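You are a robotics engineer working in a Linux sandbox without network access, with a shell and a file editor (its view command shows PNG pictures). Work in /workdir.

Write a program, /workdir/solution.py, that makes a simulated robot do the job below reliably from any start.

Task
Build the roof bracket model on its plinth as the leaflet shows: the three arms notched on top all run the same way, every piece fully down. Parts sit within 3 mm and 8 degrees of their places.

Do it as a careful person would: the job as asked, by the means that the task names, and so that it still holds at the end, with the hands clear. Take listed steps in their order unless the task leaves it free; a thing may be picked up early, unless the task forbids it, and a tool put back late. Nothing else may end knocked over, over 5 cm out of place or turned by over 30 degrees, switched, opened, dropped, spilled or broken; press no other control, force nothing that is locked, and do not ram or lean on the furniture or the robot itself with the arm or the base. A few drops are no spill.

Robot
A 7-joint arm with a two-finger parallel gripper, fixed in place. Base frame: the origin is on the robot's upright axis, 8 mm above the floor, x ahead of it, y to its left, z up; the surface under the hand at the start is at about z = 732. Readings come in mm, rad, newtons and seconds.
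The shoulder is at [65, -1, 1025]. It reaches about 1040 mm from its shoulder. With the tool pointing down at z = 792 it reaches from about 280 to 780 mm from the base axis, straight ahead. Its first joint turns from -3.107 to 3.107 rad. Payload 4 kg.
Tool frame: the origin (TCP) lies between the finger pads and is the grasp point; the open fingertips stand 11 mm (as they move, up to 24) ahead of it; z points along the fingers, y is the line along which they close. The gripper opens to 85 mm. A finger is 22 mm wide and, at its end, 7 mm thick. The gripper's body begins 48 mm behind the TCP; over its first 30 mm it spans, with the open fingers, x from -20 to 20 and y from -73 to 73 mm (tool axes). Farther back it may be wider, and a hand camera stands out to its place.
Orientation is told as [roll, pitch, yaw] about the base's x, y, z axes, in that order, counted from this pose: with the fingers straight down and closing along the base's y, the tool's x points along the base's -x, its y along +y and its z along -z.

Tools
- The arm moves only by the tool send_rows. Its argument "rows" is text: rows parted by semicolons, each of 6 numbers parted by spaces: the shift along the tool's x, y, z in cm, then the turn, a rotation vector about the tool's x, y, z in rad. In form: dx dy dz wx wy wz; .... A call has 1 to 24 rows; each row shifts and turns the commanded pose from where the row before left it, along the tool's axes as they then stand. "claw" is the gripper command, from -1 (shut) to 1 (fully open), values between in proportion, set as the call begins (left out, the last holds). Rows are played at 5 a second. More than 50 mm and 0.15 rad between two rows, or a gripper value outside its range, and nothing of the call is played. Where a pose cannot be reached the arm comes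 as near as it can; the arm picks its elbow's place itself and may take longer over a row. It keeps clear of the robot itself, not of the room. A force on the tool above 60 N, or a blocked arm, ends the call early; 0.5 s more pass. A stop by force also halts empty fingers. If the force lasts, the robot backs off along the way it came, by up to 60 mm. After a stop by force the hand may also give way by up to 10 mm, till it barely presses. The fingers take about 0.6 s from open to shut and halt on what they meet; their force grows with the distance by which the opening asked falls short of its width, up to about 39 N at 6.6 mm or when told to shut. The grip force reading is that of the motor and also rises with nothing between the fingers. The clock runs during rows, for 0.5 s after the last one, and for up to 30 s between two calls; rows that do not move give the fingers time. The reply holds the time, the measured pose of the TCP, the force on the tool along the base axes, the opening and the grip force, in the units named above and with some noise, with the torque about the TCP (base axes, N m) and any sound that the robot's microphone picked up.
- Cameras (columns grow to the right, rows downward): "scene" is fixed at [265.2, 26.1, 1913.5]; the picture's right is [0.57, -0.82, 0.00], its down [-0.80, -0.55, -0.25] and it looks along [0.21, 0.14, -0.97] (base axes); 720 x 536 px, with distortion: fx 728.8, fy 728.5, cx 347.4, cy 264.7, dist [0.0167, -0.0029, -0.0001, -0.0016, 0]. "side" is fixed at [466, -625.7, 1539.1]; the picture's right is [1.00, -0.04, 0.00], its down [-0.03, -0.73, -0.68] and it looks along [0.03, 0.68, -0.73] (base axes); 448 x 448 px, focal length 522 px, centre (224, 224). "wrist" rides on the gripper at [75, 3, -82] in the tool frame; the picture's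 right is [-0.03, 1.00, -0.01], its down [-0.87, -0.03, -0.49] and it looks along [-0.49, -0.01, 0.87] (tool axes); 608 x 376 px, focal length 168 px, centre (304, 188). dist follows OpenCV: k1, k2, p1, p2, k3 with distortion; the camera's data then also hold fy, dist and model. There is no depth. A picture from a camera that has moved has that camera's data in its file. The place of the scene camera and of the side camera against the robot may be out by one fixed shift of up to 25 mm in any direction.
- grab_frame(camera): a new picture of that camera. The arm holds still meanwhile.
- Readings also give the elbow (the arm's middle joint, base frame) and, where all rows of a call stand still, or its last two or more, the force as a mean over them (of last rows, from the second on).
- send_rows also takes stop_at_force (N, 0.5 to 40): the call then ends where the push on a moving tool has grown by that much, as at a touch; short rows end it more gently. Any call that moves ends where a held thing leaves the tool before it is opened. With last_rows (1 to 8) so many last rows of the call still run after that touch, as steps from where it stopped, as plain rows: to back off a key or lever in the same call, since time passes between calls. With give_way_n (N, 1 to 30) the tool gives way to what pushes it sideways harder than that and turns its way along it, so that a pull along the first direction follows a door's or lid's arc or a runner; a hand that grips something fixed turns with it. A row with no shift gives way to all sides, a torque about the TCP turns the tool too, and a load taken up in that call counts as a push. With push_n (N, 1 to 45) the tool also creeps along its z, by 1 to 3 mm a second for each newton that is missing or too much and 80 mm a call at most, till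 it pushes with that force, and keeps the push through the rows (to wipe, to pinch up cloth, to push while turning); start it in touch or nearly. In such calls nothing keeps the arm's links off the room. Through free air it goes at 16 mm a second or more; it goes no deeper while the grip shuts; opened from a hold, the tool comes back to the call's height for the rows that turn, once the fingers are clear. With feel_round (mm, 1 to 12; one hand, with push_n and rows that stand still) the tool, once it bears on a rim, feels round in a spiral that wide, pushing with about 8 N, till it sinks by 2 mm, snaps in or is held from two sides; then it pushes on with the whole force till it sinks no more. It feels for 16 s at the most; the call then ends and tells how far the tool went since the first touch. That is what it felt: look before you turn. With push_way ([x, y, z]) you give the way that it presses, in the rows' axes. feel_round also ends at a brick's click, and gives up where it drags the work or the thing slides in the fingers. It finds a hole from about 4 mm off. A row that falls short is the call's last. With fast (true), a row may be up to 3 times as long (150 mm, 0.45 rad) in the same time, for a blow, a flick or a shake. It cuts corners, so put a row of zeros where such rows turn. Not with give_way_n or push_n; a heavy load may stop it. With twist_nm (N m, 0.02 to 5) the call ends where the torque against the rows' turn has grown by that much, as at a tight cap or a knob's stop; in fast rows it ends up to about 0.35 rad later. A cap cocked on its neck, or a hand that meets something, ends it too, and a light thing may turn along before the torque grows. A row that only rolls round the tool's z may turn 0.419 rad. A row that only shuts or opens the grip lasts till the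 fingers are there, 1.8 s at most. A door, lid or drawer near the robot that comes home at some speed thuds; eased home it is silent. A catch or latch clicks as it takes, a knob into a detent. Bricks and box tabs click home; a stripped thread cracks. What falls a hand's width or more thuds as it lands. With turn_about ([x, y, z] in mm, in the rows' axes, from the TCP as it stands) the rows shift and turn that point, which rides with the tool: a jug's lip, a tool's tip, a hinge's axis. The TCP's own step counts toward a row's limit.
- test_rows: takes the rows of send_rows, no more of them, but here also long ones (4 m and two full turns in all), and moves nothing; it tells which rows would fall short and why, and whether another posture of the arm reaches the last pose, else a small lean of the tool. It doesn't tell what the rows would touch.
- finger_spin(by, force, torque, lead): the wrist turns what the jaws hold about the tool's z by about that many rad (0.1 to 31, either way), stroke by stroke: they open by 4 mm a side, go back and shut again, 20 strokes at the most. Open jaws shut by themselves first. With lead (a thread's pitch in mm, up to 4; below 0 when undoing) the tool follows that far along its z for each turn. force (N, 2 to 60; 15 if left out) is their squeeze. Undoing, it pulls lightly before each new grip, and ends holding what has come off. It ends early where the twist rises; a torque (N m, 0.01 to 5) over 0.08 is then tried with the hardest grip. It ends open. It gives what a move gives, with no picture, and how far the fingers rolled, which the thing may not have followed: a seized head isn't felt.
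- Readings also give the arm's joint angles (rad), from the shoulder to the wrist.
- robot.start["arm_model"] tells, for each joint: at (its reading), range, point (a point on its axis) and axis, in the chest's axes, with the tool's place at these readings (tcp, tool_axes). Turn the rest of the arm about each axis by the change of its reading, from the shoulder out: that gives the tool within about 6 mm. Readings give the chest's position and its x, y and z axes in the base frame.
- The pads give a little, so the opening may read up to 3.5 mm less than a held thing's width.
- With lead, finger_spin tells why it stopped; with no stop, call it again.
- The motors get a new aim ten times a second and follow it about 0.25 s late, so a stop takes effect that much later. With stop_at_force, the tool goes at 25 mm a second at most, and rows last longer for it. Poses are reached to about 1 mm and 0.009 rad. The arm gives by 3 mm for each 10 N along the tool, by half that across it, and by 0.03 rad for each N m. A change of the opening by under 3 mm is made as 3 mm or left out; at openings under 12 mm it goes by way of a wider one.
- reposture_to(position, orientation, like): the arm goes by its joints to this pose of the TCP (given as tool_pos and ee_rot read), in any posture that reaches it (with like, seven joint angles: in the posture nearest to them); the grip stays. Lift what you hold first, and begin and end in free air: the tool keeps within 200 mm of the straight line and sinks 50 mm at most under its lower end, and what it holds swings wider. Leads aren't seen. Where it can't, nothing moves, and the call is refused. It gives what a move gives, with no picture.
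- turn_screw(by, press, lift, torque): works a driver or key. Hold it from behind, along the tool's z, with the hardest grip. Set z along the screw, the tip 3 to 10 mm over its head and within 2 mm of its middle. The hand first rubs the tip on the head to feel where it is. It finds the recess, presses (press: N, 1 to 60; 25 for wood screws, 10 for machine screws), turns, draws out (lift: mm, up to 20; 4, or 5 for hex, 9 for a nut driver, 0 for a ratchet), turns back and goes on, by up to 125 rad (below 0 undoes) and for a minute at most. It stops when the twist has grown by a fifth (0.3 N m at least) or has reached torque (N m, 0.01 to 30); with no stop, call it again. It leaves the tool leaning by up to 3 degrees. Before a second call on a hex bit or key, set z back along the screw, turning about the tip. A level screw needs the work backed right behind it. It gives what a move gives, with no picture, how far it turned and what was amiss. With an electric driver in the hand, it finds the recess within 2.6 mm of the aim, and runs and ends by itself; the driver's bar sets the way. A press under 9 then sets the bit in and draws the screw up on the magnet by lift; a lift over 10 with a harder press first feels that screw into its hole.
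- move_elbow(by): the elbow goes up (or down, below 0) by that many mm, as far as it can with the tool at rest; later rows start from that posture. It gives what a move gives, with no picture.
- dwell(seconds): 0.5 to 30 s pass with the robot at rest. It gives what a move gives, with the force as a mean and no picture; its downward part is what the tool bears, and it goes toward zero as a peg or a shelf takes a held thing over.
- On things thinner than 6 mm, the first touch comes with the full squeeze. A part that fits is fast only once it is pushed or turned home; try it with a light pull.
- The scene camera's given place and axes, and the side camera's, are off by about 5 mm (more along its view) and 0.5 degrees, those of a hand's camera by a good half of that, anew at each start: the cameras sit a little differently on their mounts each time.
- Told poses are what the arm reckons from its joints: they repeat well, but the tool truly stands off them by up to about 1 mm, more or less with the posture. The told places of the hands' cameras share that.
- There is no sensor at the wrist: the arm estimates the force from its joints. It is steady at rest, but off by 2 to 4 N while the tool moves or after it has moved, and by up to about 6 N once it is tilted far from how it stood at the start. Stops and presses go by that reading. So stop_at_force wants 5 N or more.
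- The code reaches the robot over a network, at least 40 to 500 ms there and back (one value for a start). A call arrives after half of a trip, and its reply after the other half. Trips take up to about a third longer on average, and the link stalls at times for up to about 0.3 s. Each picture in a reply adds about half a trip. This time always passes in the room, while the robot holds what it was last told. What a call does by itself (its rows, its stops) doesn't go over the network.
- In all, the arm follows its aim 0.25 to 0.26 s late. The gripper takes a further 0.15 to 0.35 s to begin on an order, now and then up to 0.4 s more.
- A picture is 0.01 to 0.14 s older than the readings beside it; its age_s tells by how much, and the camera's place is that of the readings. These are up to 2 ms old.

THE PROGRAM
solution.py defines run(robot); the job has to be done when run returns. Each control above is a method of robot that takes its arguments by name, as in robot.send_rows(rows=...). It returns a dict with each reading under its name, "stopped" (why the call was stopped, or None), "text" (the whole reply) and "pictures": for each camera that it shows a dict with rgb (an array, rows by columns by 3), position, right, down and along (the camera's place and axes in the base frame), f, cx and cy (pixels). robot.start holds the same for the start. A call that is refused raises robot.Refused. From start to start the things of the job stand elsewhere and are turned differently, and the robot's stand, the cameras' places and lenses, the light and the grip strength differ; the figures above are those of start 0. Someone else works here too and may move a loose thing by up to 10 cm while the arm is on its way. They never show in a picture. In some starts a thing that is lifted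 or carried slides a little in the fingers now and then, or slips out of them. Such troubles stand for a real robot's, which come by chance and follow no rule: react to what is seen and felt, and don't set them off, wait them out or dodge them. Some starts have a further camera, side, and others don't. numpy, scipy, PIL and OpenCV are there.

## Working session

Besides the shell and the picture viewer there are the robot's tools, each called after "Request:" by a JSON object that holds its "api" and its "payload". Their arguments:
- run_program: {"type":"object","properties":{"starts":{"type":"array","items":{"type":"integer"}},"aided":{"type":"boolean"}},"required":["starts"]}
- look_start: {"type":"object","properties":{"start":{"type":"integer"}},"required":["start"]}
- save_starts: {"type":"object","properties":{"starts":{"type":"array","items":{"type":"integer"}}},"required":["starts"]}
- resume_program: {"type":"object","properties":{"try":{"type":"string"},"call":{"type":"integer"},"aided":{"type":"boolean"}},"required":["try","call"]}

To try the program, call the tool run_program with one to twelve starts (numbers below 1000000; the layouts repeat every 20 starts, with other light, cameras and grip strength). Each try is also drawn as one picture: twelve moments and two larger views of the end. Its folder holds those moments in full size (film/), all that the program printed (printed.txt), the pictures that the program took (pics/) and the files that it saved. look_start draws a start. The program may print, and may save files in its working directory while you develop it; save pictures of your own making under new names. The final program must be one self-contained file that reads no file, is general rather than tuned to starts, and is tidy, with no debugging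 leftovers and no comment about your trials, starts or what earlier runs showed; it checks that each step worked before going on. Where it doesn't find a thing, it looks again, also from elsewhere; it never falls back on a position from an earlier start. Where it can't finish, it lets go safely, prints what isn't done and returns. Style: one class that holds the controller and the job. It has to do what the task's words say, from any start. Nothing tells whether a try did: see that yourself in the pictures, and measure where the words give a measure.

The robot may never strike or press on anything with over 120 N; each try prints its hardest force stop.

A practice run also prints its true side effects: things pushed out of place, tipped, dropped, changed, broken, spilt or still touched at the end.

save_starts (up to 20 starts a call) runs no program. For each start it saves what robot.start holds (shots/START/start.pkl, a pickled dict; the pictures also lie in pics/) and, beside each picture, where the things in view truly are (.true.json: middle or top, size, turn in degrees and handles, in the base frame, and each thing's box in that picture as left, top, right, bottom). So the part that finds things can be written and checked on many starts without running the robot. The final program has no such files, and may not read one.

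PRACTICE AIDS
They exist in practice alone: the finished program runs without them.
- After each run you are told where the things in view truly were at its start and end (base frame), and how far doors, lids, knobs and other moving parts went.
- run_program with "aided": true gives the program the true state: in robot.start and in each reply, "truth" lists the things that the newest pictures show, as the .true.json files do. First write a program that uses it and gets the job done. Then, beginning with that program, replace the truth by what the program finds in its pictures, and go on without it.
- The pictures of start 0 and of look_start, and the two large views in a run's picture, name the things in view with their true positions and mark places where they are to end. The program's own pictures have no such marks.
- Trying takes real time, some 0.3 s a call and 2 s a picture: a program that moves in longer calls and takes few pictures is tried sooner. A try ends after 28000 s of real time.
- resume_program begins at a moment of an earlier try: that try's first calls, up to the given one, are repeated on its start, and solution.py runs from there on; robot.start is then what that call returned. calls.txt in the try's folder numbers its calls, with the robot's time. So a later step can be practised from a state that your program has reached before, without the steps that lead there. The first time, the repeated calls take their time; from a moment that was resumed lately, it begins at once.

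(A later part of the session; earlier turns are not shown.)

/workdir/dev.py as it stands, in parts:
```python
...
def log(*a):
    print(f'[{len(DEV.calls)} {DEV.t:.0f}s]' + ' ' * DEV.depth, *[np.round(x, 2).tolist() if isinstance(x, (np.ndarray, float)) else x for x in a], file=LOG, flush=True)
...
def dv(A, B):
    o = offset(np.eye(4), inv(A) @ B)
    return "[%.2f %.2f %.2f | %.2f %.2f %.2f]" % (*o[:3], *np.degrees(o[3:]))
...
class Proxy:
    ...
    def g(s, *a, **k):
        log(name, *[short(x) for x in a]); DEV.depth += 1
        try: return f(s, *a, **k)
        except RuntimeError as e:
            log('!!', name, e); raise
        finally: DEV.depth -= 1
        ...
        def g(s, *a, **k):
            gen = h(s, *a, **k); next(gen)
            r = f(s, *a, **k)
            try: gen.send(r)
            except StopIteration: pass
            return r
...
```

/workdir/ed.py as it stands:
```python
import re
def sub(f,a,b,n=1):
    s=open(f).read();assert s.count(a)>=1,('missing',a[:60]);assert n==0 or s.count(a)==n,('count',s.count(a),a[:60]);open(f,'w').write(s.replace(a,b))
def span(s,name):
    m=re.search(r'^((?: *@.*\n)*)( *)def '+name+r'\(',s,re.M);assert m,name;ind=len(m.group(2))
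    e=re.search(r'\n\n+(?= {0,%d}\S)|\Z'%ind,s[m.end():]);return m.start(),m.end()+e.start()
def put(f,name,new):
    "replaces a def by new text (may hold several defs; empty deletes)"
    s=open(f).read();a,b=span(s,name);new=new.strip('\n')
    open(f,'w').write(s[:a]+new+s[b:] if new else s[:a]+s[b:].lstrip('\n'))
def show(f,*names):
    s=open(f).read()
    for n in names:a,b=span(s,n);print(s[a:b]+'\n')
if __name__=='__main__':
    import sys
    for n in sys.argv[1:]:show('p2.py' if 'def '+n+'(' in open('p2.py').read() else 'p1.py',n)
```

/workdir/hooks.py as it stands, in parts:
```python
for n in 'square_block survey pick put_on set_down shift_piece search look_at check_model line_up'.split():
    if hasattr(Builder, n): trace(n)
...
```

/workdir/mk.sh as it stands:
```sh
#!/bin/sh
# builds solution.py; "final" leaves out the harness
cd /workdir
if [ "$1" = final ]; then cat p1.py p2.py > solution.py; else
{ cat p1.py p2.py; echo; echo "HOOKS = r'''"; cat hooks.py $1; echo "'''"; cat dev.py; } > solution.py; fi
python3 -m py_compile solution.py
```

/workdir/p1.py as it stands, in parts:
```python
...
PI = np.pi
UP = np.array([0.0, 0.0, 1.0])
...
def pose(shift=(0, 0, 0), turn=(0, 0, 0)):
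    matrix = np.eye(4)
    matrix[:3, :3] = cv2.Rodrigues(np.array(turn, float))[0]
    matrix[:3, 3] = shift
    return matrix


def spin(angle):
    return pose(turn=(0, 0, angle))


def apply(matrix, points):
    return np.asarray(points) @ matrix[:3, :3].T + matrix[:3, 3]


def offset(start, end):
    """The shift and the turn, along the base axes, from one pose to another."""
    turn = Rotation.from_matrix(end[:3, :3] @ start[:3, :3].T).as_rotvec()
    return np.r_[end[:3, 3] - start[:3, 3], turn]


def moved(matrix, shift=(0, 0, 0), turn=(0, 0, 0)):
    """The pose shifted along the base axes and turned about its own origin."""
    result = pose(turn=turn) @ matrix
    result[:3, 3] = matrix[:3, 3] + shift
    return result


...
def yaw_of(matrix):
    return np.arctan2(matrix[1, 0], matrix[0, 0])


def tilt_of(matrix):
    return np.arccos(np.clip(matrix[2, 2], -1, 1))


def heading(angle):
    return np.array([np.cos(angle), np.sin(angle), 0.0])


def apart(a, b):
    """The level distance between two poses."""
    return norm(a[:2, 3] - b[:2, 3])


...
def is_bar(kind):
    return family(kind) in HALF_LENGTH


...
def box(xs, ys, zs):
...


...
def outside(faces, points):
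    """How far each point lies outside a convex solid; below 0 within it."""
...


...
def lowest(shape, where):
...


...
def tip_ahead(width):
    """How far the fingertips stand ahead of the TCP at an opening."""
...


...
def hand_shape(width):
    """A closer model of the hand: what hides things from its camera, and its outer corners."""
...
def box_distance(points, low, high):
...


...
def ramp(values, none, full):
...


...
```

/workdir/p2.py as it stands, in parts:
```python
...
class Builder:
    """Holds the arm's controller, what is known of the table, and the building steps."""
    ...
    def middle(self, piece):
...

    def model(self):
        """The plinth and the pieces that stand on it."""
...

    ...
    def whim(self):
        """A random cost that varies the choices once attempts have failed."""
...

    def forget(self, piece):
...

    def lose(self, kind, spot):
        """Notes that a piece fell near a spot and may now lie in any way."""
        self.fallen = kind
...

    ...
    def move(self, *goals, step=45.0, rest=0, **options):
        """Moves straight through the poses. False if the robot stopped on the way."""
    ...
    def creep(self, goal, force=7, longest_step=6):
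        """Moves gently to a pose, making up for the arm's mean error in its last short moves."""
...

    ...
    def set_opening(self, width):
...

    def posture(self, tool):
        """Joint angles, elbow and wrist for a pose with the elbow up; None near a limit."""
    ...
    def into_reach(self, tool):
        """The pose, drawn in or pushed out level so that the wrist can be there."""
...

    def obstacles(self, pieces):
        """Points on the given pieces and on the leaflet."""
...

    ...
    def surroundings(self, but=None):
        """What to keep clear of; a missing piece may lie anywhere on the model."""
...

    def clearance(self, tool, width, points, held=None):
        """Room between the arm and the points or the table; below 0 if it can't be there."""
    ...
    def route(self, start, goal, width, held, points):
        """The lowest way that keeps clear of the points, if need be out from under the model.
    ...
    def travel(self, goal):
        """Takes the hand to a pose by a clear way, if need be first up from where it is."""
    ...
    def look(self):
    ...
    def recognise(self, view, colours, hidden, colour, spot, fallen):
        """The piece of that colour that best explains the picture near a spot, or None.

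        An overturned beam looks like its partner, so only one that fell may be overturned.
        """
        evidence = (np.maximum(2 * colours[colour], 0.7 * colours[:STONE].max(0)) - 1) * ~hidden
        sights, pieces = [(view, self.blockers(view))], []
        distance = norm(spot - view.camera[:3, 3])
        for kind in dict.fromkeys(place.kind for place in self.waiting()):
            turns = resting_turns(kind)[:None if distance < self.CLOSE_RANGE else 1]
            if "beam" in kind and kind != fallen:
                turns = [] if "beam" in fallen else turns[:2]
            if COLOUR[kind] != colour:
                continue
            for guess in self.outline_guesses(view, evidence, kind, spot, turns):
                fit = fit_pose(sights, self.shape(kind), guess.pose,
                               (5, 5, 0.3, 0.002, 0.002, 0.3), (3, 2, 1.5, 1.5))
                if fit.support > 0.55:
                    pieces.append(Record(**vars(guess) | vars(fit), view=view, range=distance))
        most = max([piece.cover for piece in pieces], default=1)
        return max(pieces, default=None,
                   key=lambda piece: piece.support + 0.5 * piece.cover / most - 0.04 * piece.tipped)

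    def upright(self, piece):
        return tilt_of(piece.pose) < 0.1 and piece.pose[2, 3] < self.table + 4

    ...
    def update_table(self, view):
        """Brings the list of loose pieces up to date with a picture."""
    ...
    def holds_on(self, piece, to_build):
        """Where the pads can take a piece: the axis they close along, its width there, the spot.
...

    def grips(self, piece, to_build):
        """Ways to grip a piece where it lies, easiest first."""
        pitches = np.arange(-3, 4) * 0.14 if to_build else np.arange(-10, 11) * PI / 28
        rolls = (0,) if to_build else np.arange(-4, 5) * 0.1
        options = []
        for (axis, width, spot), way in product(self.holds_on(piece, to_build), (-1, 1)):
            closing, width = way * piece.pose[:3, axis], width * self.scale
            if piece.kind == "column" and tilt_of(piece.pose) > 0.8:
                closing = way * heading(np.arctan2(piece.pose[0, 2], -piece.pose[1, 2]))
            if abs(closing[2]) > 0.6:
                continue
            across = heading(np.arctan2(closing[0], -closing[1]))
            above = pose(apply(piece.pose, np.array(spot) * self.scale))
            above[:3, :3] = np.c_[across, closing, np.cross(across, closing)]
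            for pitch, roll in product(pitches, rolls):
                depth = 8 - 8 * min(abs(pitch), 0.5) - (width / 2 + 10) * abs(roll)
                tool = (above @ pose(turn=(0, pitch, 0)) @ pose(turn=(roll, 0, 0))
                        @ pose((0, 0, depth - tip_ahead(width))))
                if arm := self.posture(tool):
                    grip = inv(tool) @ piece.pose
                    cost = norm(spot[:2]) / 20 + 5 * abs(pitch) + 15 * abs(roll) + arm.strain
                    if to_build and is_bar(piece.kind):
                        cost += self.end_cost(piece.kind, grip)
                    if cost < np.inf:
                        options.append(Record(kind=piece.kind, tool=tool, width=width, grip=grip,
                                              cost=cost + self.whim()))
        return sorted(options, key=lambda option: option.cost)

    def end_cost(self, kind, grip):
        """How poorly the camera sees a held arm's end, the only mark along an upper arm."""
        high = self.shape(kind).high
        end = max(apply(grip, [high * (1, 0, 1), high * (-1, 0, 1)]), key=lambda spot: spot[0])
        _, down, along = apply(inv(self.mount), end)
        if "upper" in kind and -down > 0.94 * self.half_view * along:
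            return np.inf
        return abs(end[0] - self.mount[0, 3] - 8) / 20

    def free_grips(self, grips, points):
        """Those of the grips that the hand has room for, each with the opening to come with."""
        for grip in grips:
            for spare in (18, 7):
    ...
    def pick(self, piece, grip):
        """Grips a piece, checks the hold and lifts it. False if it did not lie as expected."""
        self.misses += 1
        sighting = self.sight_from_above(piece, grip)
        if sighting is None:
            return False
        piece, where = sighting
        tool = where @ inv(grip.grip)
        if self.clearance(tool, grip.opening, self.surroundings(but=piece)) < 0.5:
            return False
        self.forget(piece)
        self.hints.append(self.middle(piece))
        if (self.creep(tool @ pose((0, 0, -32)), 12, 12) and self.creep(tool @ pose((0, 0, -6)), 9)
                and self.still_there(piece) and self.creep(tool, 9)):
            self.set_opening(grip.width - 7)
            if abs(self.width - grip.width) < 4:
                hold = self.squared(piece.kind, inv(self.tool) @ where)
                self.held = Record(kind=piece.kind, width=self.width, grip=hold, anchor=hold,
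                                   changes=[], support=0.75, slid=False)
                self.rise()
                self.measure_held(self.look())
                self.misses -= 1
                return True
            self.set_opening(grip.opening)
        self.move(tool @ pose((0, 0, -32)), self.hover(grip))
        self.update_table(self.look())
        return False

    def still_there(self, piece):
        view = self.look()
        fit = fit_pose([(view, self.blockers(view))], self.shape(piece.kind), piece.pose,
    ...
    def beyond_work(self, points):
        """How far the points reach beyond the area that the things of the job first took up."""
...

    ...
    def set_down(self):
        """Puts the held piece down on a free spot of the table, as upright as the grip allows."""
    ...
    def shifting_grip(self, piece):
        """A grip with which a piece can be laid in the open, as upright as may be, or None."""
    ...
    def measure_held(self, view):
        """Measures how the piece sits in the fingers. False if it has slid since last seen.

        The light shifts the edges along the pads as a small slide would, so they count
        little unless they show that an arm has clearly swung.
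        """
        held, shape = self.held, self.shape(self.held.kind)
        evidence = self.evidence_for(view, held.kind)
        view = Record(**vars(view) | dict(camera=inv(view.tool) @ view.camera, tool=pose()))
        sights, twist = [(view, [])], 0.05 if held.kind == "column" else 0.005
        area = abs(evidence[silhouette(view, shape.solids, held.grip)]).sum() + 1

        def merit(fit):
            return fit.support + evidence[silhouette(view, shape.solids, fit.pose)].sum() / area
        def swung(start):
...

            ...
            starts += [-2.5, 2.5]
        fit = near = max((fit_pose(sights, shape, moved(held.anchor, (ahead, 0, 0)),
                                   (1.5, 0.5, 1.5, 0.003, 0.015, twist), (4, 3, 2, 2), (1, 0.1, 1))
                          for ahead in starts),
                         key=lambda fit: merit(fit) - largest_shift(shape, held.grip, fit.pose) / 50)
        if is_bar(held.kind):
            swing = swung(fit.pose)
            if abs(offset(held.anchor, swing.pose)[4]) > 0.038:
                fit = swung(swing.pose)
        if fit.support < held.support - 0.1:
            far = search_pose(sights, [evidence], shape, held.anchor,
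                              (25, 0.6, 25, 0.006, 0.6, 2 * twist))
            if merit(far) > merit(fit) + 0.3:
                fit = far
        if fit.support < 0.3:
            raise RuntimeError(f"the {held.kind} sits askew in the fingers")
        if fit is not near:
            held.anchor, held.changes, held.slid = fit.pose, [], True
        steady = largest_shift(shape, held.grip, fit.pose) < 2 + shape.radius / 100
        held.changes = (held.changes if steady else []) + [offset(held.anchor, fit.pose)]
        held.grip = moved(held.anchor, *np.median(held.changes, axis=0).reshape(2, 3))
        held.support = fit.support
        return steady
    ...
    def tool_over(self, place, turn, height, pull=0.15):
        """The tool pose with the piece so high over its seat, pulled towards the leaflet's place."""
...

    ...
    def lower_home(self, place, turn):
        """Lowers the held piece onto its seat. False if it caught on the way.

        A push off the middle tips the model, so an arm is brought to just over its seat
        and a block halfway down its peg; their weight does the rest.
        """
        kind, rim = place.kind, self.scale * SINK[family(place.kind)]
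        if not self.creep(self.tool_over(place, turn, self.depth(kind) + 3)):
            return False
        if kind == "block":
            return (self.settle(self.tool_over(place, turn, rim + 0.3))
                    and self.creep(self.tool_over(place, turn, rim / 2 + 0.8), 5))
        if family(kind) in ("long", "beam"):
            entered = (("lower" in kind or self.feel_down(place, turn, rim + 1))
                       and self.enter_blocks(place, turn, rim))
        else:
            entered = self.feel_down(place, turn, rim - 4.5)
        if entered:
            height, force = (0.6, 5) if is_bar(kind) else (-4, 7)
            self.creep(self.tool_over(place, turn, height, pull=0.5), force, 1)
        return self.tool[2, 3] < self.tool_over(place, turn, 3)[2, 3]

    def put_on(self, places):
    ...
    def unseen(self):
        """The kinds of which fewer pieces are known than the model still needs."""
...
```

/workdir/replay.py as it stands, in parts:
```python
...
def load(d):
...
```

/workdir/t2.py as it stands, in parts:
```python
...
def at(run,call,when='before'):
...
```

```bash
cd /workdir && cat > _e.py <<'E'
from ed import *
sub('p2.py','''                fit = swung(swing.pose)
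''','''                fit = swung(swing.pose)
        else:
            shift, sight = offset(held.anchor, fit.pose)[:3], offset(view.camera, fit.pose)[:3]
            sight /= norm(sight)
            depth, across = shift @ sight, norm(np.cross(shift, sight))
            fit.pose = moved(fit.pose, (np.clip(depth, -across, across) - depth) * sight)
''')
sub('p2.py','''        little unless they show that an arm has clearly swung.
''','''        little unless they show that an arm has clearly swung. For the same reason a shift
        along the line of sight is believed only as far as one across it goes with it.
''')
sub('p2.py','''        if entered:
            height, force = (0.6, 5) if is_bar(kind) else (-4, 7)
            self.creep(self.tool_over(place, turn, height, pull=0.5), force, 1)
        return self.tool[2, 3] < self.tool_over(place, turn, 3)[2, 3]
''','''        doubt = 2.5 * self.held.slid
        if entered:
            height, force = (0.8 + doubt, 5) if is_bar(kind) else (-4, 7)
            self.creep(self.tool_over(place, turn, height, pull=0.5), force, 1)
        return entered and self.tool[2, 3] < self.tool_over(place, turn, 3 + doubt)[2, 3]
''')
E
python3 _e.py; grep -n "pick lower long\|slipped\|STOP\|fallen" runs/023_start13/log.txt | head -12 | cut -c1-170; python3 - <<'E'
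from replay import *
d,rec=load('023_start13')
print([(L['call'],L['who'][-1][:5]) for L in rec['looks'] if 300<L['call']<375])
E
```

```text
31:[66 106s]  STOP stopped in row 10: the force on the tool changed by as much as was ask [592.8, 23.7, 823.0] [1.5, 0.4, 0.5]
45:[93 145s]  STOP stopped in row 10: the force on the tool changed by as much as was ask [598.9, 22.9, 863.2] [1.5, 0.8, 0.5]
131:[275 400s] pick lower long(591.5,-108.2,745.5 y174.4 t0.0) lower long(625.8,-111.5,786.9 y-5.6 t155.9)
136:[287 421s]   STOP stopped in row 5: the held thing left the tool; the commanded pose is  [634.2, -105.0, 885.6] [2.8, 0.1, -0.6]
137:[287 421s]   !! line_up the lower long slipped out of the fingers
138:[287 421s]  !! put_on the lower long slipped out of the fingers
145:[296 443s]  pick lower long(602.9,-72.4,745.1 y0.1 t0.0) lower long(540.2,-74.7,788.4 y0.1 t159.9)
148:[299 450s]  pick lower long(605.5,-56.5,755.4 y-0.3 t90.0) lower long(542.0,-75.0,786.8 y179.7 t157.7)
154:[320 490s]  fallen lower long [604.95, -74.46, 765.14] ('lower long(607.6,-52.9,758.0 y177.9 t105.7)', np.float64(0.65), 'T[lower long  [0.8, 3.1, -1.9] y0.9 t90]')
155:[320 490s]  fallen upper long [604.95, -74.46, 765.14] ('upper long(607.1,-52.2,757.9 y178.3 t103.7)', np.float64(0.6), 'T[lower long  [0.5, 3.5, -1.3] y1.3 t90]')
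157:[320 490s]  pick lower long(607.6,-52.9,758.0 y177.9 t105.7) lower long(633.0,-82.7,782.0 y-2.6 t147.1)
163:[331 537s]  fallen lower long [606.85, -69.94, 765.14] None
[(303, 'sight'), (306, 'still'), (311, 'pick'), (315, 'look_'), (317, 'look_'), (320, 'look_'), (323, 'sight'), (326, 'look_'), (328, 'look_'), (331, 'look_'), (335, 'sight'), (338, 'still'), (343, 'pick'), (346, 'sight'), (349, 'still'), (354, 'pick'), (357, 'sight'), (360, 'still'), (365, 'pick'), (368, 'sight'), (371, 'still')]
```

```bash
cd /workdir && python3 ov.py 023_start13 3 1.2 crop=130,30,480,300 299 303 306 317 338 349; sed -n 120,175p runs/023_start13/log.txt | grep -v "look_at\|fallen" | cut -c1-150 | head -40
```

```text
[258 377s] put_on list1
[258 377s]  line_up list1
[260 382s]   held [-0.35 -0.02 -0.45 | -0.00 -0.18 -0.01] T[small beari [-0.2, -0.7, -1.1] y0.7 t0]
[262 383s]   held [0.35 0.02 0.44 | -0.00 0.18 -0.00] T[small beari [-0.1, 0.1, -0.9] y0.7 t0]
[262 383s]   bearers [-0.33 0.20 1.67 | -0.00 0.00 -0.09] [0.00 0.21 0.45 | -0.00 -0.00 -0.02]
[266 389s]   held [0.42 0.09 0.47 | -0.00 0.21 0.00] T[small beari [0.3, 0.5, -0.1] y0.7 t0]
[266 389s]   bearers [-0.14 0.00 0.59 | -0.00 -0.00 0.01] [0.05 -0.14 -0.43 | 0.00 0.00 -0.00]
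[270 395s]  settled True 7 [-0.29 -0.09 0.59 | 0.11 0.03 -0.05]
[271 396s]  home True block push -0.8
[271 396s]  at release [-49.65 -0.09 140.46 | -0.01 -0.03 -0.20] T[small beari [-0.0, 0.6, 0.1] y0.7 t0]
[275 400s]  inspected [0.75 -0.13 0.09 | -0.00 -0.00 -0.34] nominal z 136.89 T[small beari [-0.2, 0.8, -0.4] y-0.5 t0]
[275 400s] pick lower long(591.5,-108.2,745.5 y174.4 t0.0) lower long(625.8,-111.5,786.9 y-5.6 t155.9)
[286 419s]  held [-0.62 -0.33 0.54 | -0.04 -0.05 0.20] T[lower long  [1.2, 0.7, 0.3] y0.4 t0]
[286 419s] picked w 20.4 exp 20.28 grip [0.52 -0.33 0.57 | -0.04 0.01 0.20] q3 0.04
[286 419s] put_on list1
[286 419s]  line_up list1
[287 421s]   STOP stopped in row 5: the held thing left the tool; the commanded pose is  [634.2, -105.0, 885.6] [2.8, 0.1, -0.6]
[287 421s]   !! line_up the lower long slipped out of the fingers
[287 421s]  !! put_on the lower long slipped out of the fingers
[287 421s] check_model
[296 443s] shift_piece lower long(602.9,-72.4,745.1 y0.1 t0.0)
[296 443s]  pick lower long(602.9,-72.4,745.1 y0.1 t0.0) lower long(540.2,-74.7,788.4 y0.1 t159.9)
[299 450s]  not picked
[299 450s] shift_piece lower long(605.5,-56.5,755.4 y-0.3 t90.0)
[299 450s]  pick lower long(605.5,-56.5,755.4 y-0.3 t90.0) lower long(542.0,-75.0,786.8 y179.7 t157.7)
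[311 473s]  not picked
[311 473s] search
[320 490s] shift_piece lower long(607.6,-52.9,758.0 y177.9 t105.7)
[320 490s]  pick lower long(607.6,-52.9,758.0 y177.9 t105.7) lower long(633.0,-82.7,782.0 y-2.6 t147.1)
[323 515s]  not picked
[323 515s] search
[331 537s] shift_piece upper long(606.4,-53.8,756.2 y177.7 t94.7)
[331 537s]  pick upper long(606.4,-53.8,756.2 y177.7 t94.7) upper long(663.7,-80.0,787.2 y-1.7 t157.2)
[343 568s]  not picked
[343 568s] shift_piece lower long(608.0,-55.0,755.2 y-1.7 t90.0)
[343 568s]  pick lower long(608.0,-55.0,755.2 y-1.7 t90.0) lower long(660.3,-81.1,789.2 y-1.7 t156.3)
[354 585s]  not picked
[354 585s] shift_piece lower long(607.4,-54.2,755.3 y-1.5 t90.0)
[354 585s]  pick lower long(607.4,-54.2,755.3 y-1.5 t90.0) lower long(641.8,-80.3,789.6 y-1.5 t150.4)
[365 600s]  not picked
```

View /workdir/v/a.png

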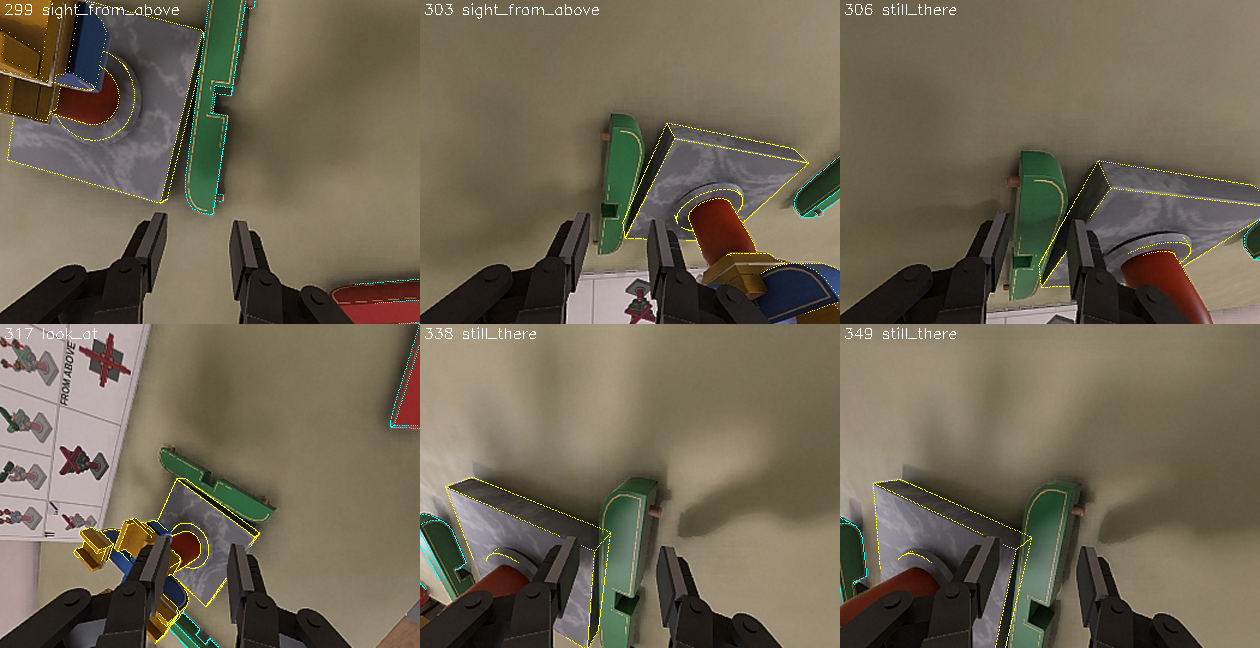

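```bash
cd /workdir && cat > _e.py <<'E'
from ed import *
put('p2.py','grips','''    def grips(self, piece, to_build):
        """Ways to grip a piece where it lies, easiest first."""
        pitches = np.arange(-3, 4) * 0.14 if to_build else np.arange(-10, 11) * PI / 28
        rolls = (0,) if to_build else np.arange(-4, 5) * 0.1
        options = []
        for (axis, width, spot), way in product(self.holds_on(piece, to_build), (-1, 1)):
            closing, width = way * piece.pose[:3, axis], width * self.scale
            if piece.kind == "column" and tilt_of(piece.pose) > 0.8:
                closing = way * heading(np.arctan2(piece.pose[0, 2], -piece.pose[1, 2]))
            if abs(closing[2]) > 0.6:
                continue
            across = heading(np.arctan2(closing[0], -closing[1]))
            above = pose(apply(piece.pose, np.array(spot) * self.scale))
            above[:3, :3] = np.c_[across, closing, np.cross(across, closing)]
            for pitch, roll, tool in self.leaning_tools(piece, above, width, pitches, rolls):
                if arm := self.posture(tool):
                    grip = inv(tool) @ piece.pose
                    cost = norm(spot[:2]) / 20 + 5 * abs(pitch) + 15 * abs(roll) + arm.strain
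                    if to_build and is_bar(piece.kind):
                        cost += self.end_cost(piece.kind, grip)
                    if cost < np.inf:
                        options.append(Record(kind=piece.kind, tool=tool, width=width, grip=grip,
                                              cost=cost + self.whim()))
        return sorted(options, key=lambda option: option.cost)

    def leaning_tools(self, piece, hold, width, pitches, rolls):
        """Tool poses that lean from a hold, keep off the ground and have both pads on the piece."""
        shape = self.shape(piece.kind)
        edges = apply(piece.pose, shape.edges[:, 0])
        flanks = [edges[side * apply(inv(hold), edges)[:, 1] > width / 2 - 2] for side in (-1, 1)]
        for pitch, roll in product(pitches, rolls):
            depth = 8 - 8 * min(abs(pitch), 0.5) + width / 2 * abs(roll)
            tool = (hold @ pose(turn=(0, pitch, 0)) @ pose(turn=(roll, 0, 0))
                    @ pose((0, 0, depth - tip_ahead(width))))
            lack = lowest(shape, piece.pose) + 3 - lowest(hand_shape(round(width + 7)), tool)
            tool = tool @ pose((0, 0, np.clip(lack / tool[2, 2], -20, 0)))
            sides = [apply(inv(tool), flank) for flank in flanks]
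            if all(((abs(x) < 6) & (z < tip_ahead(width) - 3)).any() for x, _, z in
                   (side.T for side in sides)):
                yield pitch, roll, tool
''')
put('p2.py','shift_piece','''    def ways_to_drag(self, piece):
        """Tool poses that touch a piece from above, each with a pull away from the model."""
        shape, others = self.shape(piece.kind), self.surroundings(but=piece)
        edges, options = apply(piece.pose, shape.edges[:, 0]), []
        away = np.arctan2(*(self.middle(piece) - self.plinth.pose[:3, 3])[1::-1])
        for along, veer in product((-24, 24) if is_bar(piece.kind) else (0,), np.arange(-2, 3) / 2):
            spot, way = apply(piece.pose, shape.middle + (along, 0, 0)), heading(away + veer)
            spot[2] = edges[norm((edges - spot)[:, :2], axis=1) < 22, 2].max(initial=spot[2])
            ends = [moved(piece.pose, length * way + 3 * UP) for length in (20, 55)]
            trouble = sum(box_distance(apply(inv(end), others), shape.low, shape.high) < 1
                          for end in ends) + ramp(self.beyond_work([spot + 55 * way]), 0, 90)
            for lean, roll in product(np.arange(5) / 5, away + veer + np.arange(4) * PI / 2):
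                tool = pose(turn=lean * np.cross(UP, way)) @ spin(roll) @ self.TOOL_DOWN
                tips = apply(tool, box((-11, 11), (-7, 7), [tip_ahead(0)]))
                tool = moved(tool, spot - tips[tips[:, 2] < tips[:, 2].min() + 1].mean(0))
                options.append((5 * trouble + abs(veer) + 3 * lean + self.whim(), tool, 55 * way))
        return [option[1:] for option in sorted(options, key=lambda option: option[0])]

    def drag(self, piece):
        """Presses the shut fingers on a piece and draws it from the model. False if it can't."""
        points = self.surroundings(but=piece)
        if lowest(self.shape(piece.kind), piece.pose) > self.table + 40:
            return False
        for tool, pull in self.ways_to_drag(piece):
            start = self.into_reach(tool @ pose((0, 0, -45)))
            stages = [start] + [moved(tool, shift) for shift in (-UP, pull, pull + 30 * UP)]
            if all(self.clearance(stage, 0, points) > 1.5 for stage in stages):
                self.set_opening(0)
                self.travel(start)
                self.forget(piece)
                self.lose(piece.kind, self.middle(piece) + pull)
                if self.creep(moved(tool, 5 * UP), 8):
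                    self.creep(moved(tool, -6 * UP), 6, 1)
                    self.creep(moved(self.tool, -1.5 * UP), 15)
                    self.move(moved(self.aim, pull), step=4, stop_at_force=20)
                self.move(self.into_reach(self.aim @ pose((0, 0, -30))), step=10)
                self.shaken = True
                return True
        return False

    def shift_piece(self, piece):
        """Moves a piece that is tipped or far off into the open, or else one that hems it in."""
        shape = self.shape(piece.kind)

        def gap(other):
            skin = apply(inv(piece.pose) @ other.pose, self.shape(other.kind).skin)
            return box_distance(skin, shape.low, shape.high) - (other is piece)

        by_model = gap(self.plinth) < 60
        if by_model and self.whim() > 2 and self.drag(piece):
            return
        for other in sorted(self.loose, key=gap):
            if gap(other) < 28 and (grip := self.shifting_grip(other)):
                if self.pick(other, grip):
                    self.set_down()
                return
        if not (by_model and self.drag(piece)):
            self.forget(piece)
            self.hints.append(self.middle(piece))
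            raise RuntimeError(f"the hand can't get at the {piece.kind}")
''')
sub('p2.py','''        self.update_table(self.look())
        return False

    def still_there''','''        self.update_table(self.look())
        self.shaken = apart(tool, self.plinth.pose) < 150
        return False

    def still_there''')
sub('hooks.py',"'square_block survey","'drag square_block survey")
E
python3 _e.py; cat > t19.py <<'E'
from t2 import *
import time
b,v,L=at('023_start13',303,'before')
p=min(b.loose,key=lambda p:norm(p.pose[:2,3]-(605,-56)));print(p.kind,np.degrees(tilt_of(p.pose)))
t=time.time();g=b.shifting_grip(p);print(g and (inv(p.pose)@g.tool).round(2),time.time()-t)
pts=b.surroundings(but=p)
for tool,pull in b.ways_to_drag(p):
    st=[b.into_reach(tool@pose((0,0,-45)))]+[moved(tool,s) for s in (-UP,pull,pull+30*UP)];c=[b.clearance(s,0,pts) for s in st]
    if min(c)>1.5:print(tool.round(2),pull,c);break
# building grips unchanged?
b,v,L=at('023_start13',60,'before')
print([(q.kind[:7],len(b.grips(q,True))) for q in b.loose])
E
python3 t19.py; cp p2.py /tmp/p2_new.py; cp /tmp/p2_022.py p2.py; python3 - <<'E'
from t2 import *
b,v,L=at('023_start13',60,'before')
print([(q.kind[:7],len(b.grips(q,True))) for q in b.loose])
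E
cp /tmp/p2_new.py p2.py; cat x1.py | head -40
```

```text
lower long 89.97524197942357
None 0.7363436222076416
[[ 5.7000e-01 -8.1000e-01 -1.2000e-01  6.2591e+02]
 [-7.9000e-01 -5.9000e-01  1.6000e-01 -6.9570e+01]
 [-2.0000e-01  0.0000e+00 -9.8000e-01  7.9162e+02]
 [ 0.0000e+00  0.0000e+00  0.0000e+00  1.0000e+00]] [ 32.18417767 -44.60020973   0.        ] [np.float64(11.497503193374516), np.float64(2.0567468227542482), np.float64(20.23961212995289), np.float64(50.23961212995289)]
[('upper b', 14), ('block', 14), ('lower l', 14), ('lower s', 28), ('block', 4), ('block', 14), ('block', 6), ('block', 8), ('upper l', 13), ('upper s', 28), ('cap', 40), ('block', 6), ('block', 4), ('block', 14), ('lower b', 16)]
[('upper b', 14), ('block', 14), ('lower l', 14), ('lower s', 28), ('block', 4), ('block', 14), ('block', 6), ('block', 8), ('upper l', 13), ('upper s', 28), ('cap', 40), ('block', 6), ('block', 4), ('block', 14), ('lower b', 16)]
@after('creep')
def _(b, goal, *a):
    r = yield
    if b.held and is_bar(b.held.kind):
        g = b.held.grip
        log('   creep', b.held.kind, 'aim-goal', dv(goal @ g, b.aim @ g), 'tool-goal', dv(goal @ g, b.tool @ g), 'tool-aim', dv(b.aim @ g, b.tool @ g), len(b.lags))
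```

```bash
cd /workdir && cat > t20.py <<'E'
from replay import *
import glob,re,sys
import numpy as np
for run in sorted(sum([glob.glob(f'runs/{p}*') for p in sys.argv[1:]],[])):
    try:d,rec=load(run[5:])
    except Exception:continue
    S=rec['looks'][-1]['after'];P=S['model'][0]['pose'][:3,3];seen=set();out=[]
    for l in open(run+'/log.txt'):
        m=re.match(r'\[(\d+) .*!! (\w+) the (.*) slipped',l)
        if m and m[1] not in seen:
            seen.add(m[1]);r=rec['calls'][int(m[1])-1][2];t=np.array(r['tool_pos'])-P
            out.append(f"{m[3]} r{np.hypot(*t[:2]):.0f} h{t[2]:.0f}")
    if out:print(run[5:],'; '.join(out))
E
python3 t20.py 01 02
```

```text
Traceback (most recent call last):
  File "/workdir/t20.py", line 7, in <module>
    S=rec['looks'][-1]['after'];P=S['model'][0]['pose'][:3,3];seen=set();out=[]
      ~~~~~~~~~~~~^^^^
IndexError: list index out of range
```

```bash
cd /workdir && python3 t20.py 015 016 017 02; cat > x2.py <<'E'
RNG = np.random.default_rng(int(time.time() * 1000) % 2 ** 31)
DROPS = {}
_travel = Builder.travel
def travel(b, goal):
    h = b.held
    if h and len(h.changes) == 1 and not getattr(h, 'tried', 0):
        h.tried = 1
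        if RNG.random() < CHANCE.get(h.kind, CHANCE['bar']) and DROPS.get(h.kind, 0) < MOST.get(h.kind, 1):
            way = b.route(b.aim, goal, b.width, h, b.surroundings())
            if way:
                DROPS[h.kind] = DROPS.get(h.kind, 0) + 1
                b.move(*way[:int(RNG.random() * len(way)) + 1])
                for _ in range(20):
                    lean = moved(b.aim, turn=RNG.uniform(-1, 1, 3) * (.6, .6, .3))
                    if b.clearance(lean, b.width + 20, b.surroundings(), h) > 6:
                        b.move(lean); break
                log('DROP', h.kind, dv(b.plinth.pose, b.tool @ h.grip))
                b.held = None; b.set_opening(h.width + 15)
                b.lose(h.kind, np.r_[b.tool[:2, 3], b.table])
                raise RuntimeError(f'the {h.kind} slipped out of the fingers')
    return _travel(b, goal)
Builder.travel = travel
CHANCE = {'column': 1, 'cap': 1, 'block': .25, 'bar': .5}
MOST = {'column': 2, 'cap': 2, 'block': 4}
E
grep -n "def \|class " sim.py | head -30; cat batch.sh
```

```text
7:class Sim:
8:    class Refused(Exception):pass
9:    def __init__(s,lay,seed,slip,out):
30:    def lp(s):return apply(s.leaf,sheet_points(list(product(np.linspace(0,1,40),np.linspace(0,1,20)))))
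31:    def sh(s,p):return shape_of(p.kind,s.sc)
32:    def pts(s,p):return apply(p.pose,s.sh(p).edges[::2,0])
33:    def free(s,p,gap,skip=None):
36:    def scatter(s,p,turn,rad):
42:    def seat(s,p):
44:    def release(s):
52:    def reply(s,stop=None):
55:    def truth(s):return [dict(name=p.name,centre=apply(p.pose,s.sh(p).middle).round(1).tolist(),yaw=np.degrees(yaw_of(p.pose)),tilt=round(np.degrees(tilt_of(p.pose)))) for p in s.P]
56:    def send_rows(s,rows,claw=None,stop_at_force=None,**kw):
91:    def grab_frame(s,camera):
93:        def poly(X,col,bias=1):
115:def tris(kind,sc):
#!/bin/sh
# batch.sh seed slip layouts...
s=$1;p=$2;shift;shift
echo "$@" | tr ' ' '\n' | xargs -P2 -I{} python3 sim.py {} $s $p 2>&1 | sort -n | cut -c1-250Traceback (most recent call last):
  File "/workdir/t20.py", line 7, in <module>
    S=rec['looks'][-1]['after'];P=S['model'][0]['pose'][:3,3];seen=set();out=[]
      ~~~~~~~~~~~~^^^^
IndexError: list index out of range
```

```bash
cd /workdir && sed -i "s/    S=rec\['looks'\]\[-1\]/    if not rec['looks']:continue\n    S=rec['looks'][-1]/" t20.py && python3 t20.py 015 016 017 02; ./mk.sh && ./batch.sh 2 0.15 3 13; python3 score.py s02; cat score.py | head -30
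```

```text
015_start4 upper short r145 h89
016_start1 block r165 h143; block r147 h219
3 2 built 16 calls 465
13 2 built 6 calls 359 slip block 1.1@182 slip block 0.0P@269
s02_start3 t622 c465 n16 OK  xy 0.1(lower short) z -0.2 yaw 1.4(block) tilt 0 top 0.1/-0.1 |  
s02_start13 t521 c359 n6 BAD | shift_piece 18 search3 fallen3 slips2 ["hand can't get at block"]
# python3 score.py RUNPREFIX : final truth against the places
import sys,glob,re
from replay import *
exec(open('p1.py').read())
NAMES={'model column':'column','large cap block':'cap','small bearing block':'block','lower short arm':'lower short','upper short arm':'upper short','lower long arm':'lower long','upper long arm':'upper long','lower roof beam':'lower beam','upper roof beam':'upper beam'}
for d in sorted(glob.glob(f'runs/{sys.argv[1]}*'),key=lambda d:(d[:8],int(d.split('start')[1]))):
    try:d,rec=load(d)
    except Exception as e:print(d,'no rec',e);continue
    S=rec['looks'][-1]['after'];s=S['scale'];log=open(d+'/log.txt').read()
    R=[r for n,k,r in rec['calls'] if not isinstance(r,str)];T=[r['truth'] for r in R if r.get('truth')]
    out=f"{d[5:]} t{max(r.get('t',0) for r in R):.0f} c{len(R)} n{len(S['model'])-1}"
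    if T and S['model']:
        T=T[-1];P=S['model'][0]['pose'].copy();pl=[t for t in T if 'plinth' in t['name']]
        if pl:P[:2,3]=np.clip(P[:2,3],np.array(pl[0]['centre'][:2])-.5,np.array(pl[0]['centre'][:2])+.5)
        places=[('column',0,0,32),('cap',0,0,87)];z=107
        for tier in HALF_LENGTH:
            places+=[('lower '+tier,0,0,z),('upper '+tier,PI/2,0,z)]
            if tier in PEG_AT:z+=28;places+=[('block',i*PI/2,PEG_AT[tier],z) for i in range(4)];z+=13
        E=[]
        for k,y,o,z in places[:-1]:
            Q=P@spin(y)@pose(s*np.array([o,0,z]));c=apply(Q,shape_of(k,round(s,4)).middle)
            C=[t for t in T if NAMES.get(t['name'])==k]
            if not C:E.append((k,99,99,99,99));continue
            t=min(C,key=lambda t:norm(t['centre']-c));e=t['centre']-c
            E.append((k,norm(e[:2]),e[2],abs(np.degrees(wrap(np.radians(t['yaw'])-yaw_of(Q),symmetry(k)))),t['tilt']))
        w=[max(E,key=lambda e:abs(e[i])) for i in(1,2,3,4)]
        ok=all(np.hypot(e[1],e[2])<3.3 and e[3]<8 and e[4]<4 for e in E) and len(S['model'])==17
        out+=' BAD' if len(S['model'])<17 else f" {'OK ' if ok else 'BAD'} xy {w[0][1]:.1f}({w[0][0]}) z {w[1][2]:.1f} yaw {w[2][3]:.1f}({w[2][0]}) tilt {w[3][4]}"
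    if len(S['model'])==17:
        o=offset(S['model'][0]['pose']@spin(PI/2)@pose((0,0,189*s)),S['model'][-1]['pose']);out+=f" top {norm(o[:2]):.1f}/{o[2]:.1f}"Traceback (most recent call last):
  File "/workdir/t20.py", line 8, in <module>
    S=rec['looks'][-1]['after'];P=S['model'][0]['pose'][:3,3];seen=set();out=[]
                                  ~~~~~~~~~~^^^
IndexError: list index out of range
```

```bash
cd /workdir && sed -i "s/    if not rec\['looks'\]:continue/    if not rec['looks'] or not rec['looks'][-1]['after']['model']:continue/" t20.py && python3 t20.py 017 02; grep -v look_at runs/s02_start13/log.txt | sed -n '/^\[269/,$p' | head -8 | cut -c1-160; grep "cal " runs/s02_start13/log.txt | tail -1 | cut -c1-80
```

```text
020_start11 block r188 h79; block r113 h201
020_start7 block r141 h216; lower beam r312 h89
021_start14 cap r340 h79
021_start3 column r153 h59
023_start12 block r277 h262; block r309 h81; block r295 h82; upper beam r205 h279
023_start13 lower long r135 h140
023_start16 lower beam r289 h96; lower beam r282 h95; lower beam r251 h89
[269 381s]   STOP the held thing left the tool [591.1, 8.5, 975.9] [0, 0, 0]
[269 381s]   !! line_up the block slipped out of the fingers
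[269 381s]  !! put_on the block slipped out of the fingers
[269 381s] check_model
[279 392s] shift_piece block(652.1,35.8,745.0 y166.5 t0.0)
[279 392s]  drag block(652.1,35.8,745.0 y166.5 t0.0)
[279 392s]  !! shift_piece the hand can't get at the block
[279 392s] check_model
[35 49s]  cal 15 (593.0,23.0,745.0 y83.0 t0.0) scale 1.02 fix [0.25 -1.60 1.50 |
```

```bash
cd /workdir && cat > _e.py <<'E'
from ed import *
sub('p2.py','''                if fit.support > 0.55:
                    pieces.append''','''                if fit.support > 0.55 and not self.in_plinth(kind, fit.pose):
                    pieces.append''')
sub('p2.py','''    def upright(self, piece):''','''    def in_plinth(self, kind, where):
        """Whether a piece so posed would stick in the plinth, so that the pose can't be true."""
        core = apply(inv(self.plinth.pose) @ where, self.shape(kind).core)
        return (outside(self.shape("plinth").faces[0], core) < -4).any()

    def upright(self, piece):''')
E
python3 _e.py; ./mk.sh && ./batch.sh 2 0.15 13 14; python3 score.py s02;  grep -v look_at runs/s02_start13/log.txt | sed -n '/^\[269/,$p' | head -14 | cut -c1-160
```

```text
13 2 built 6 calls 395 slip block 1.1@182 slip block 0.0P@269
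14 2 built 16 calls 640 slip olumn 1.6@49 slip  long 1.6@349 slip  long 0.0@394
s02_start3 t622 c465 n16 OK  xy 0.1(lower short) z -0.2 yaw 1.4(block) tilt 0 top 0.1/-0.1 |  
s02_start13 t590 c395 n6 BAD | shift_piece 20 search10 fallen10 slips2 ["hand can't get at block"]
s02_start14 t890 c640 n16 OK  xy 0.1(block) z -0.3 yaw 1.2(block) tilt 0 top 0.0/-0.1 | square_block1 shift_piece 4 search2 fallen2 slips3 
[269 381s]   STOP the held thing left the tool [591.1, 8.5, 975.9] [0, 0, 0]
[269 381s]   !! line_up the block slipped out of the fingers
[269 381s]  !! put_on the block slipped out of the fingers
[269 381s] check_model
[275 389s] search
[281 396s]  fallen block [591.1, 8.5, 765.05] ('block(649.7,38.5,769.2 y-16.0 t1.0)', np.float64(0.85), 'T[small beari [-0.1, -0.1, 0.4] y-0.1 t0]')
[281 396s] shift_piece block(649.7,38.5,769.2 y-16.0 t1.0)
[281 396s]  drag block(649.7,38.5,769.2 y-16.0 t1.0)
[281 396s]  !! shift_piece the hand can't get at the block
[281 396s] check_model
[287 405s] search
[293 413s]  fallen block [649.83, 38.66, 780.15] ('block(649.9,38.7,769.2 y164.1 t0.7)', np.float64(0.83), 'T[small beari [-0.1, -0.0, 0.4] y0.1 t0]')
[293 413s] shift_piece block(649.9,38.7,769.2 y164.1 t0.7)
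[293 413s]  drag block(649.9,38.7,769.2 y164.1 t0.7)
```

```bash
cd /workdir && cat > _e.py <<'E'
from ed import *
put('p2.py','ways_to_drag','''    def ways_to_drag(self, piece):
        """Tool poses that touch a piece from above, each with a pull away from the model."""
        shape, others = self.shape(piece.kind), self.surroundings(but=piece)
        edges, touches, options = apply(piece.pose, shape.edges[:, 0]), [], []
        away = np.arctan2(*(self.middle(piece) - self.plinth.pose[:3, 3])[1::-1])
        for lean, side, roll in product(np.arange(7) / 5, np.arange(-5, 6) / 3, range(4)):
            tool = spin(away + side) @ pose(turn=(0, lean, 0)) @ spin(roll * PI / 2) @ self.TOOL_DOWN
            tips = apply(tool, box((-11, 11), (-7, 7), [tip_ahead(0)]))
            touches.append((3 * lean + abs(side) / 2,
                            moved(tool, -tips[tips[:, 2] < tips[:, 2].min() + 1].mean(0))))
        for along, veer in product((-24, 24) if is_bar(piece.kind) else (0,), np.arange(-2, 3) / 2):
            spot, pull = apply(piece.pose, shape.middle + (along, 0, 0)), 55 * heading(away + veer)
            spot[2] = edges[norm((edges - spot)[:, :2], axis=1) < 22, 2].max(initial=spot[2])
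            ends = [moved(piece.pose, share * pull + 3 * UP) for share in (0.4, 1)]
            trouble = sum(box_distance(apply(inv(end), others), shape.low, shape.high) < 1
                          for end in ends) + ramp(self.beyond_work([spot + pull]), 0, 90)
            options += [(5 * trouble + abs(veer) + cost + self.whim(), moved(tool, spot), pull)
                        for cost, tool in touches]
        return [option[1:] for option in sorted(options, key=lambda option: option[0])]
''')
E
python3 _e.py; cat > t19.py <<'E'
from t2 import *
import time
b,v,L=at('s02_start13',281,'after')
for ang in range(0,360,30):
  for r,z in((55,23.2),(92,0)):
    P=b.plinth.pose@spin(np.radians(ang+8));r/=max(abs(heading(np.radians(ang+8))))**(z==0)
    p=Record(kind='block',pose=P@pose((r,0,z))@spin(ang*1.7));b.loose.append(p);t=time.time()
    g=b.shifting_grip(p);pts=b.surroundings(but=p);o='-'
    for tool,pull in b.ways_to_drag(p):
        if all(b.clearance(s,0,pts)>1.5 for s in [moved(tool,s) for s in (-UP,pull,pull+30*UP)]+[b.into_reach(tool@pose((0,0,-45)))]):o=round(PI-tilt_of(tool),1);break
    print(ang,round(r),'grip',g and round(PI-tilt_of(g.tool),1),'drag',o,round(time.time()-t,1),end=' | ');b.loose.pop()
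  print()
E
python3 t19.py
```

```text
0 55 grip 0.9 drag 0.8 1.8 | 0 93 grip 0.3 drag 0.4 1.3 | 
30 55 grip None drag 0.8 2.0 | 30 117 grip 0.2 drag 0.0 1.3 | 
60 55 grip None drag 0.8 2.1 | 60 99 grip 0.4 drag 0.4 1.2 | 
90 55 grip None drag 1.2 2.1 | 90 93 grip 0.8 drag 0.6 1.5 | 
120 55 grip None drag 0.8 1.9 | 120 117 grip 0.1 drag 0.0 1.1 | 
150 55 grip None drag 0.8 1.7 | 150 99 grip None drag 0.2 1.0 | 
180 55 grip 0.9 drag 0.8 2.2 | 180 93 grip None drag - 2.5 | 
210 55 grip None drag 0.8 1.8 | 210 117 grip None drag 0.0 0.9 | 
240 55 grip None drag 1.2 2.2 | 240 99 grip None drag 0.4 1.4 | 
270 55 grip None drag - 2.4 | 270 93 grip None drag - 1.8 | 
300 55 grip None drag - 2.1 | 300 117 grip 0.2 drag 0.0 1.2 | 
330 55 grip 0.8 drag 0.8 2.3 | 330 99 grip 0.2 drag 0.2 1.4 | 
```

```bash
cd /workdir && ./mk.sh && ./batch.sh 2 0.15 13 5; python3 score.py s02 | tail -3; ./mk.sh x2.py
```

```text
5 2 built 16 calls 548 slip block 1.6@197
13 2 built 6 calls 398 slip block 1.1@182 slip block 0.0P@269
s02_start5 t750 c548 n16 OK  xy 0.1(block) z -0.3 yaw 1.4(block) tilt 0 top 0.1/-0.0 | not picked1 shift_piece 3 slips1 
s02_start13 t601 c398 n6 BAD | shift_piece 20 search10 fallen10 slips2 ["hand can't get at block"]
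s02_start14 t890 c640 n16 OK  xy 0.1(block) z -0.3 yaw 1.2(block) tilt 0 top 0.0/-0.1 | square_block1 shift_piece 4 search2 fallen2 slips3 
```

```bash
cd /workdir && cat > t21.py <<'E'
from t2 import *
b,v,L=at('s02_start13',281,'after')
p=min(b.loose,key=lambda p:norm(p.pose[:2,3]-(650,38)));pts=b.surroundings(but=p);pm=b.obstacles(b.model());print('leaflet',b.leaflet[:3,3].round(),np.degrees(yaw_of(b.leaflet)),b.unseen())
away=np.arctan2(*(b.middle(p)-b.plinth.pose[:3,3])[1::-1]);spot=b.middle(p)+11*UP
for lean in(.6,.8,1,1.2,1.4):
    o=''
    for side in np.arange(-7,8)/3:
        best=(-1,-1)
        for roll in range(4):
            tool=spin(away+side)@pose(turn=(0,lean,0))@spin(roll*PI/2)@b.TOOL_DOWN;tips=apply(tool,box((-11,11),(-7,7),[tip_ahead(0)]));tool=moved(tool,spot-tips[tips[:,2]<tips[:,2].min()+1].mean(0))
            best=max(best,(b.clearance(tool,0,pts),roll))
        o+=f"{best[0]:4.0f}"
    print(lean,o)
E
python3 t21.py
```

```text
leaflet [828.  62. 747.] 8.873376610586622 ['block']
0.6   -1  -1  -1  -1  19  29  29  29  29  29  29  -1   0   0   0
0.8   -1  -1  -1  -1  -1  29  29  29  29  -1  -1  -1  -1  -1   0
1   -1  -1  -1  -1  -1  29  29  27  -1  -1  -1  -1  -1  -1  -1
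1.2   -1  -1  -1  -1  -1   5  17   5  -1  -1  -1  -1  -1  -1  -1
1.4   -1  -1  -1  -1  -1  -1  -1  -1  -1  -1  -1  -1  -1  -1  -1
```

```bash
cd /workdir && sed -i "s/^p=min(b.loose,key=lambda p:norm(p.pose\[:2,3\]-(650,38)))/p=Record(kind='block',pose=pose((649.7,38.5,768.5),(0,0,-.28)));b.loose.append(p)/" t21.py && python3 t21.py
```

```text
leaflet [828.  62. 747.] 8.873376610586622 []
0.6    0   0   0   0  -1  -1  -1  -1  -1  -1   0   0   0   0   0
0.8    0   0   0  -1  -1  -1  -1  -1  -1  -1   0   0   0   0  -1
1    0   0   0  -1  -1  -1  -1  -1  -1  -1  -1   0   0   0  -1
1.2    0   0   0  -1  -1  -1  -1  -1  -1  -1  -1   0   0  -1  -1
1.4    0   0  -1  -1  -1  -1  -1  -1  -1  -1  -1   0   0  -1  -1
```

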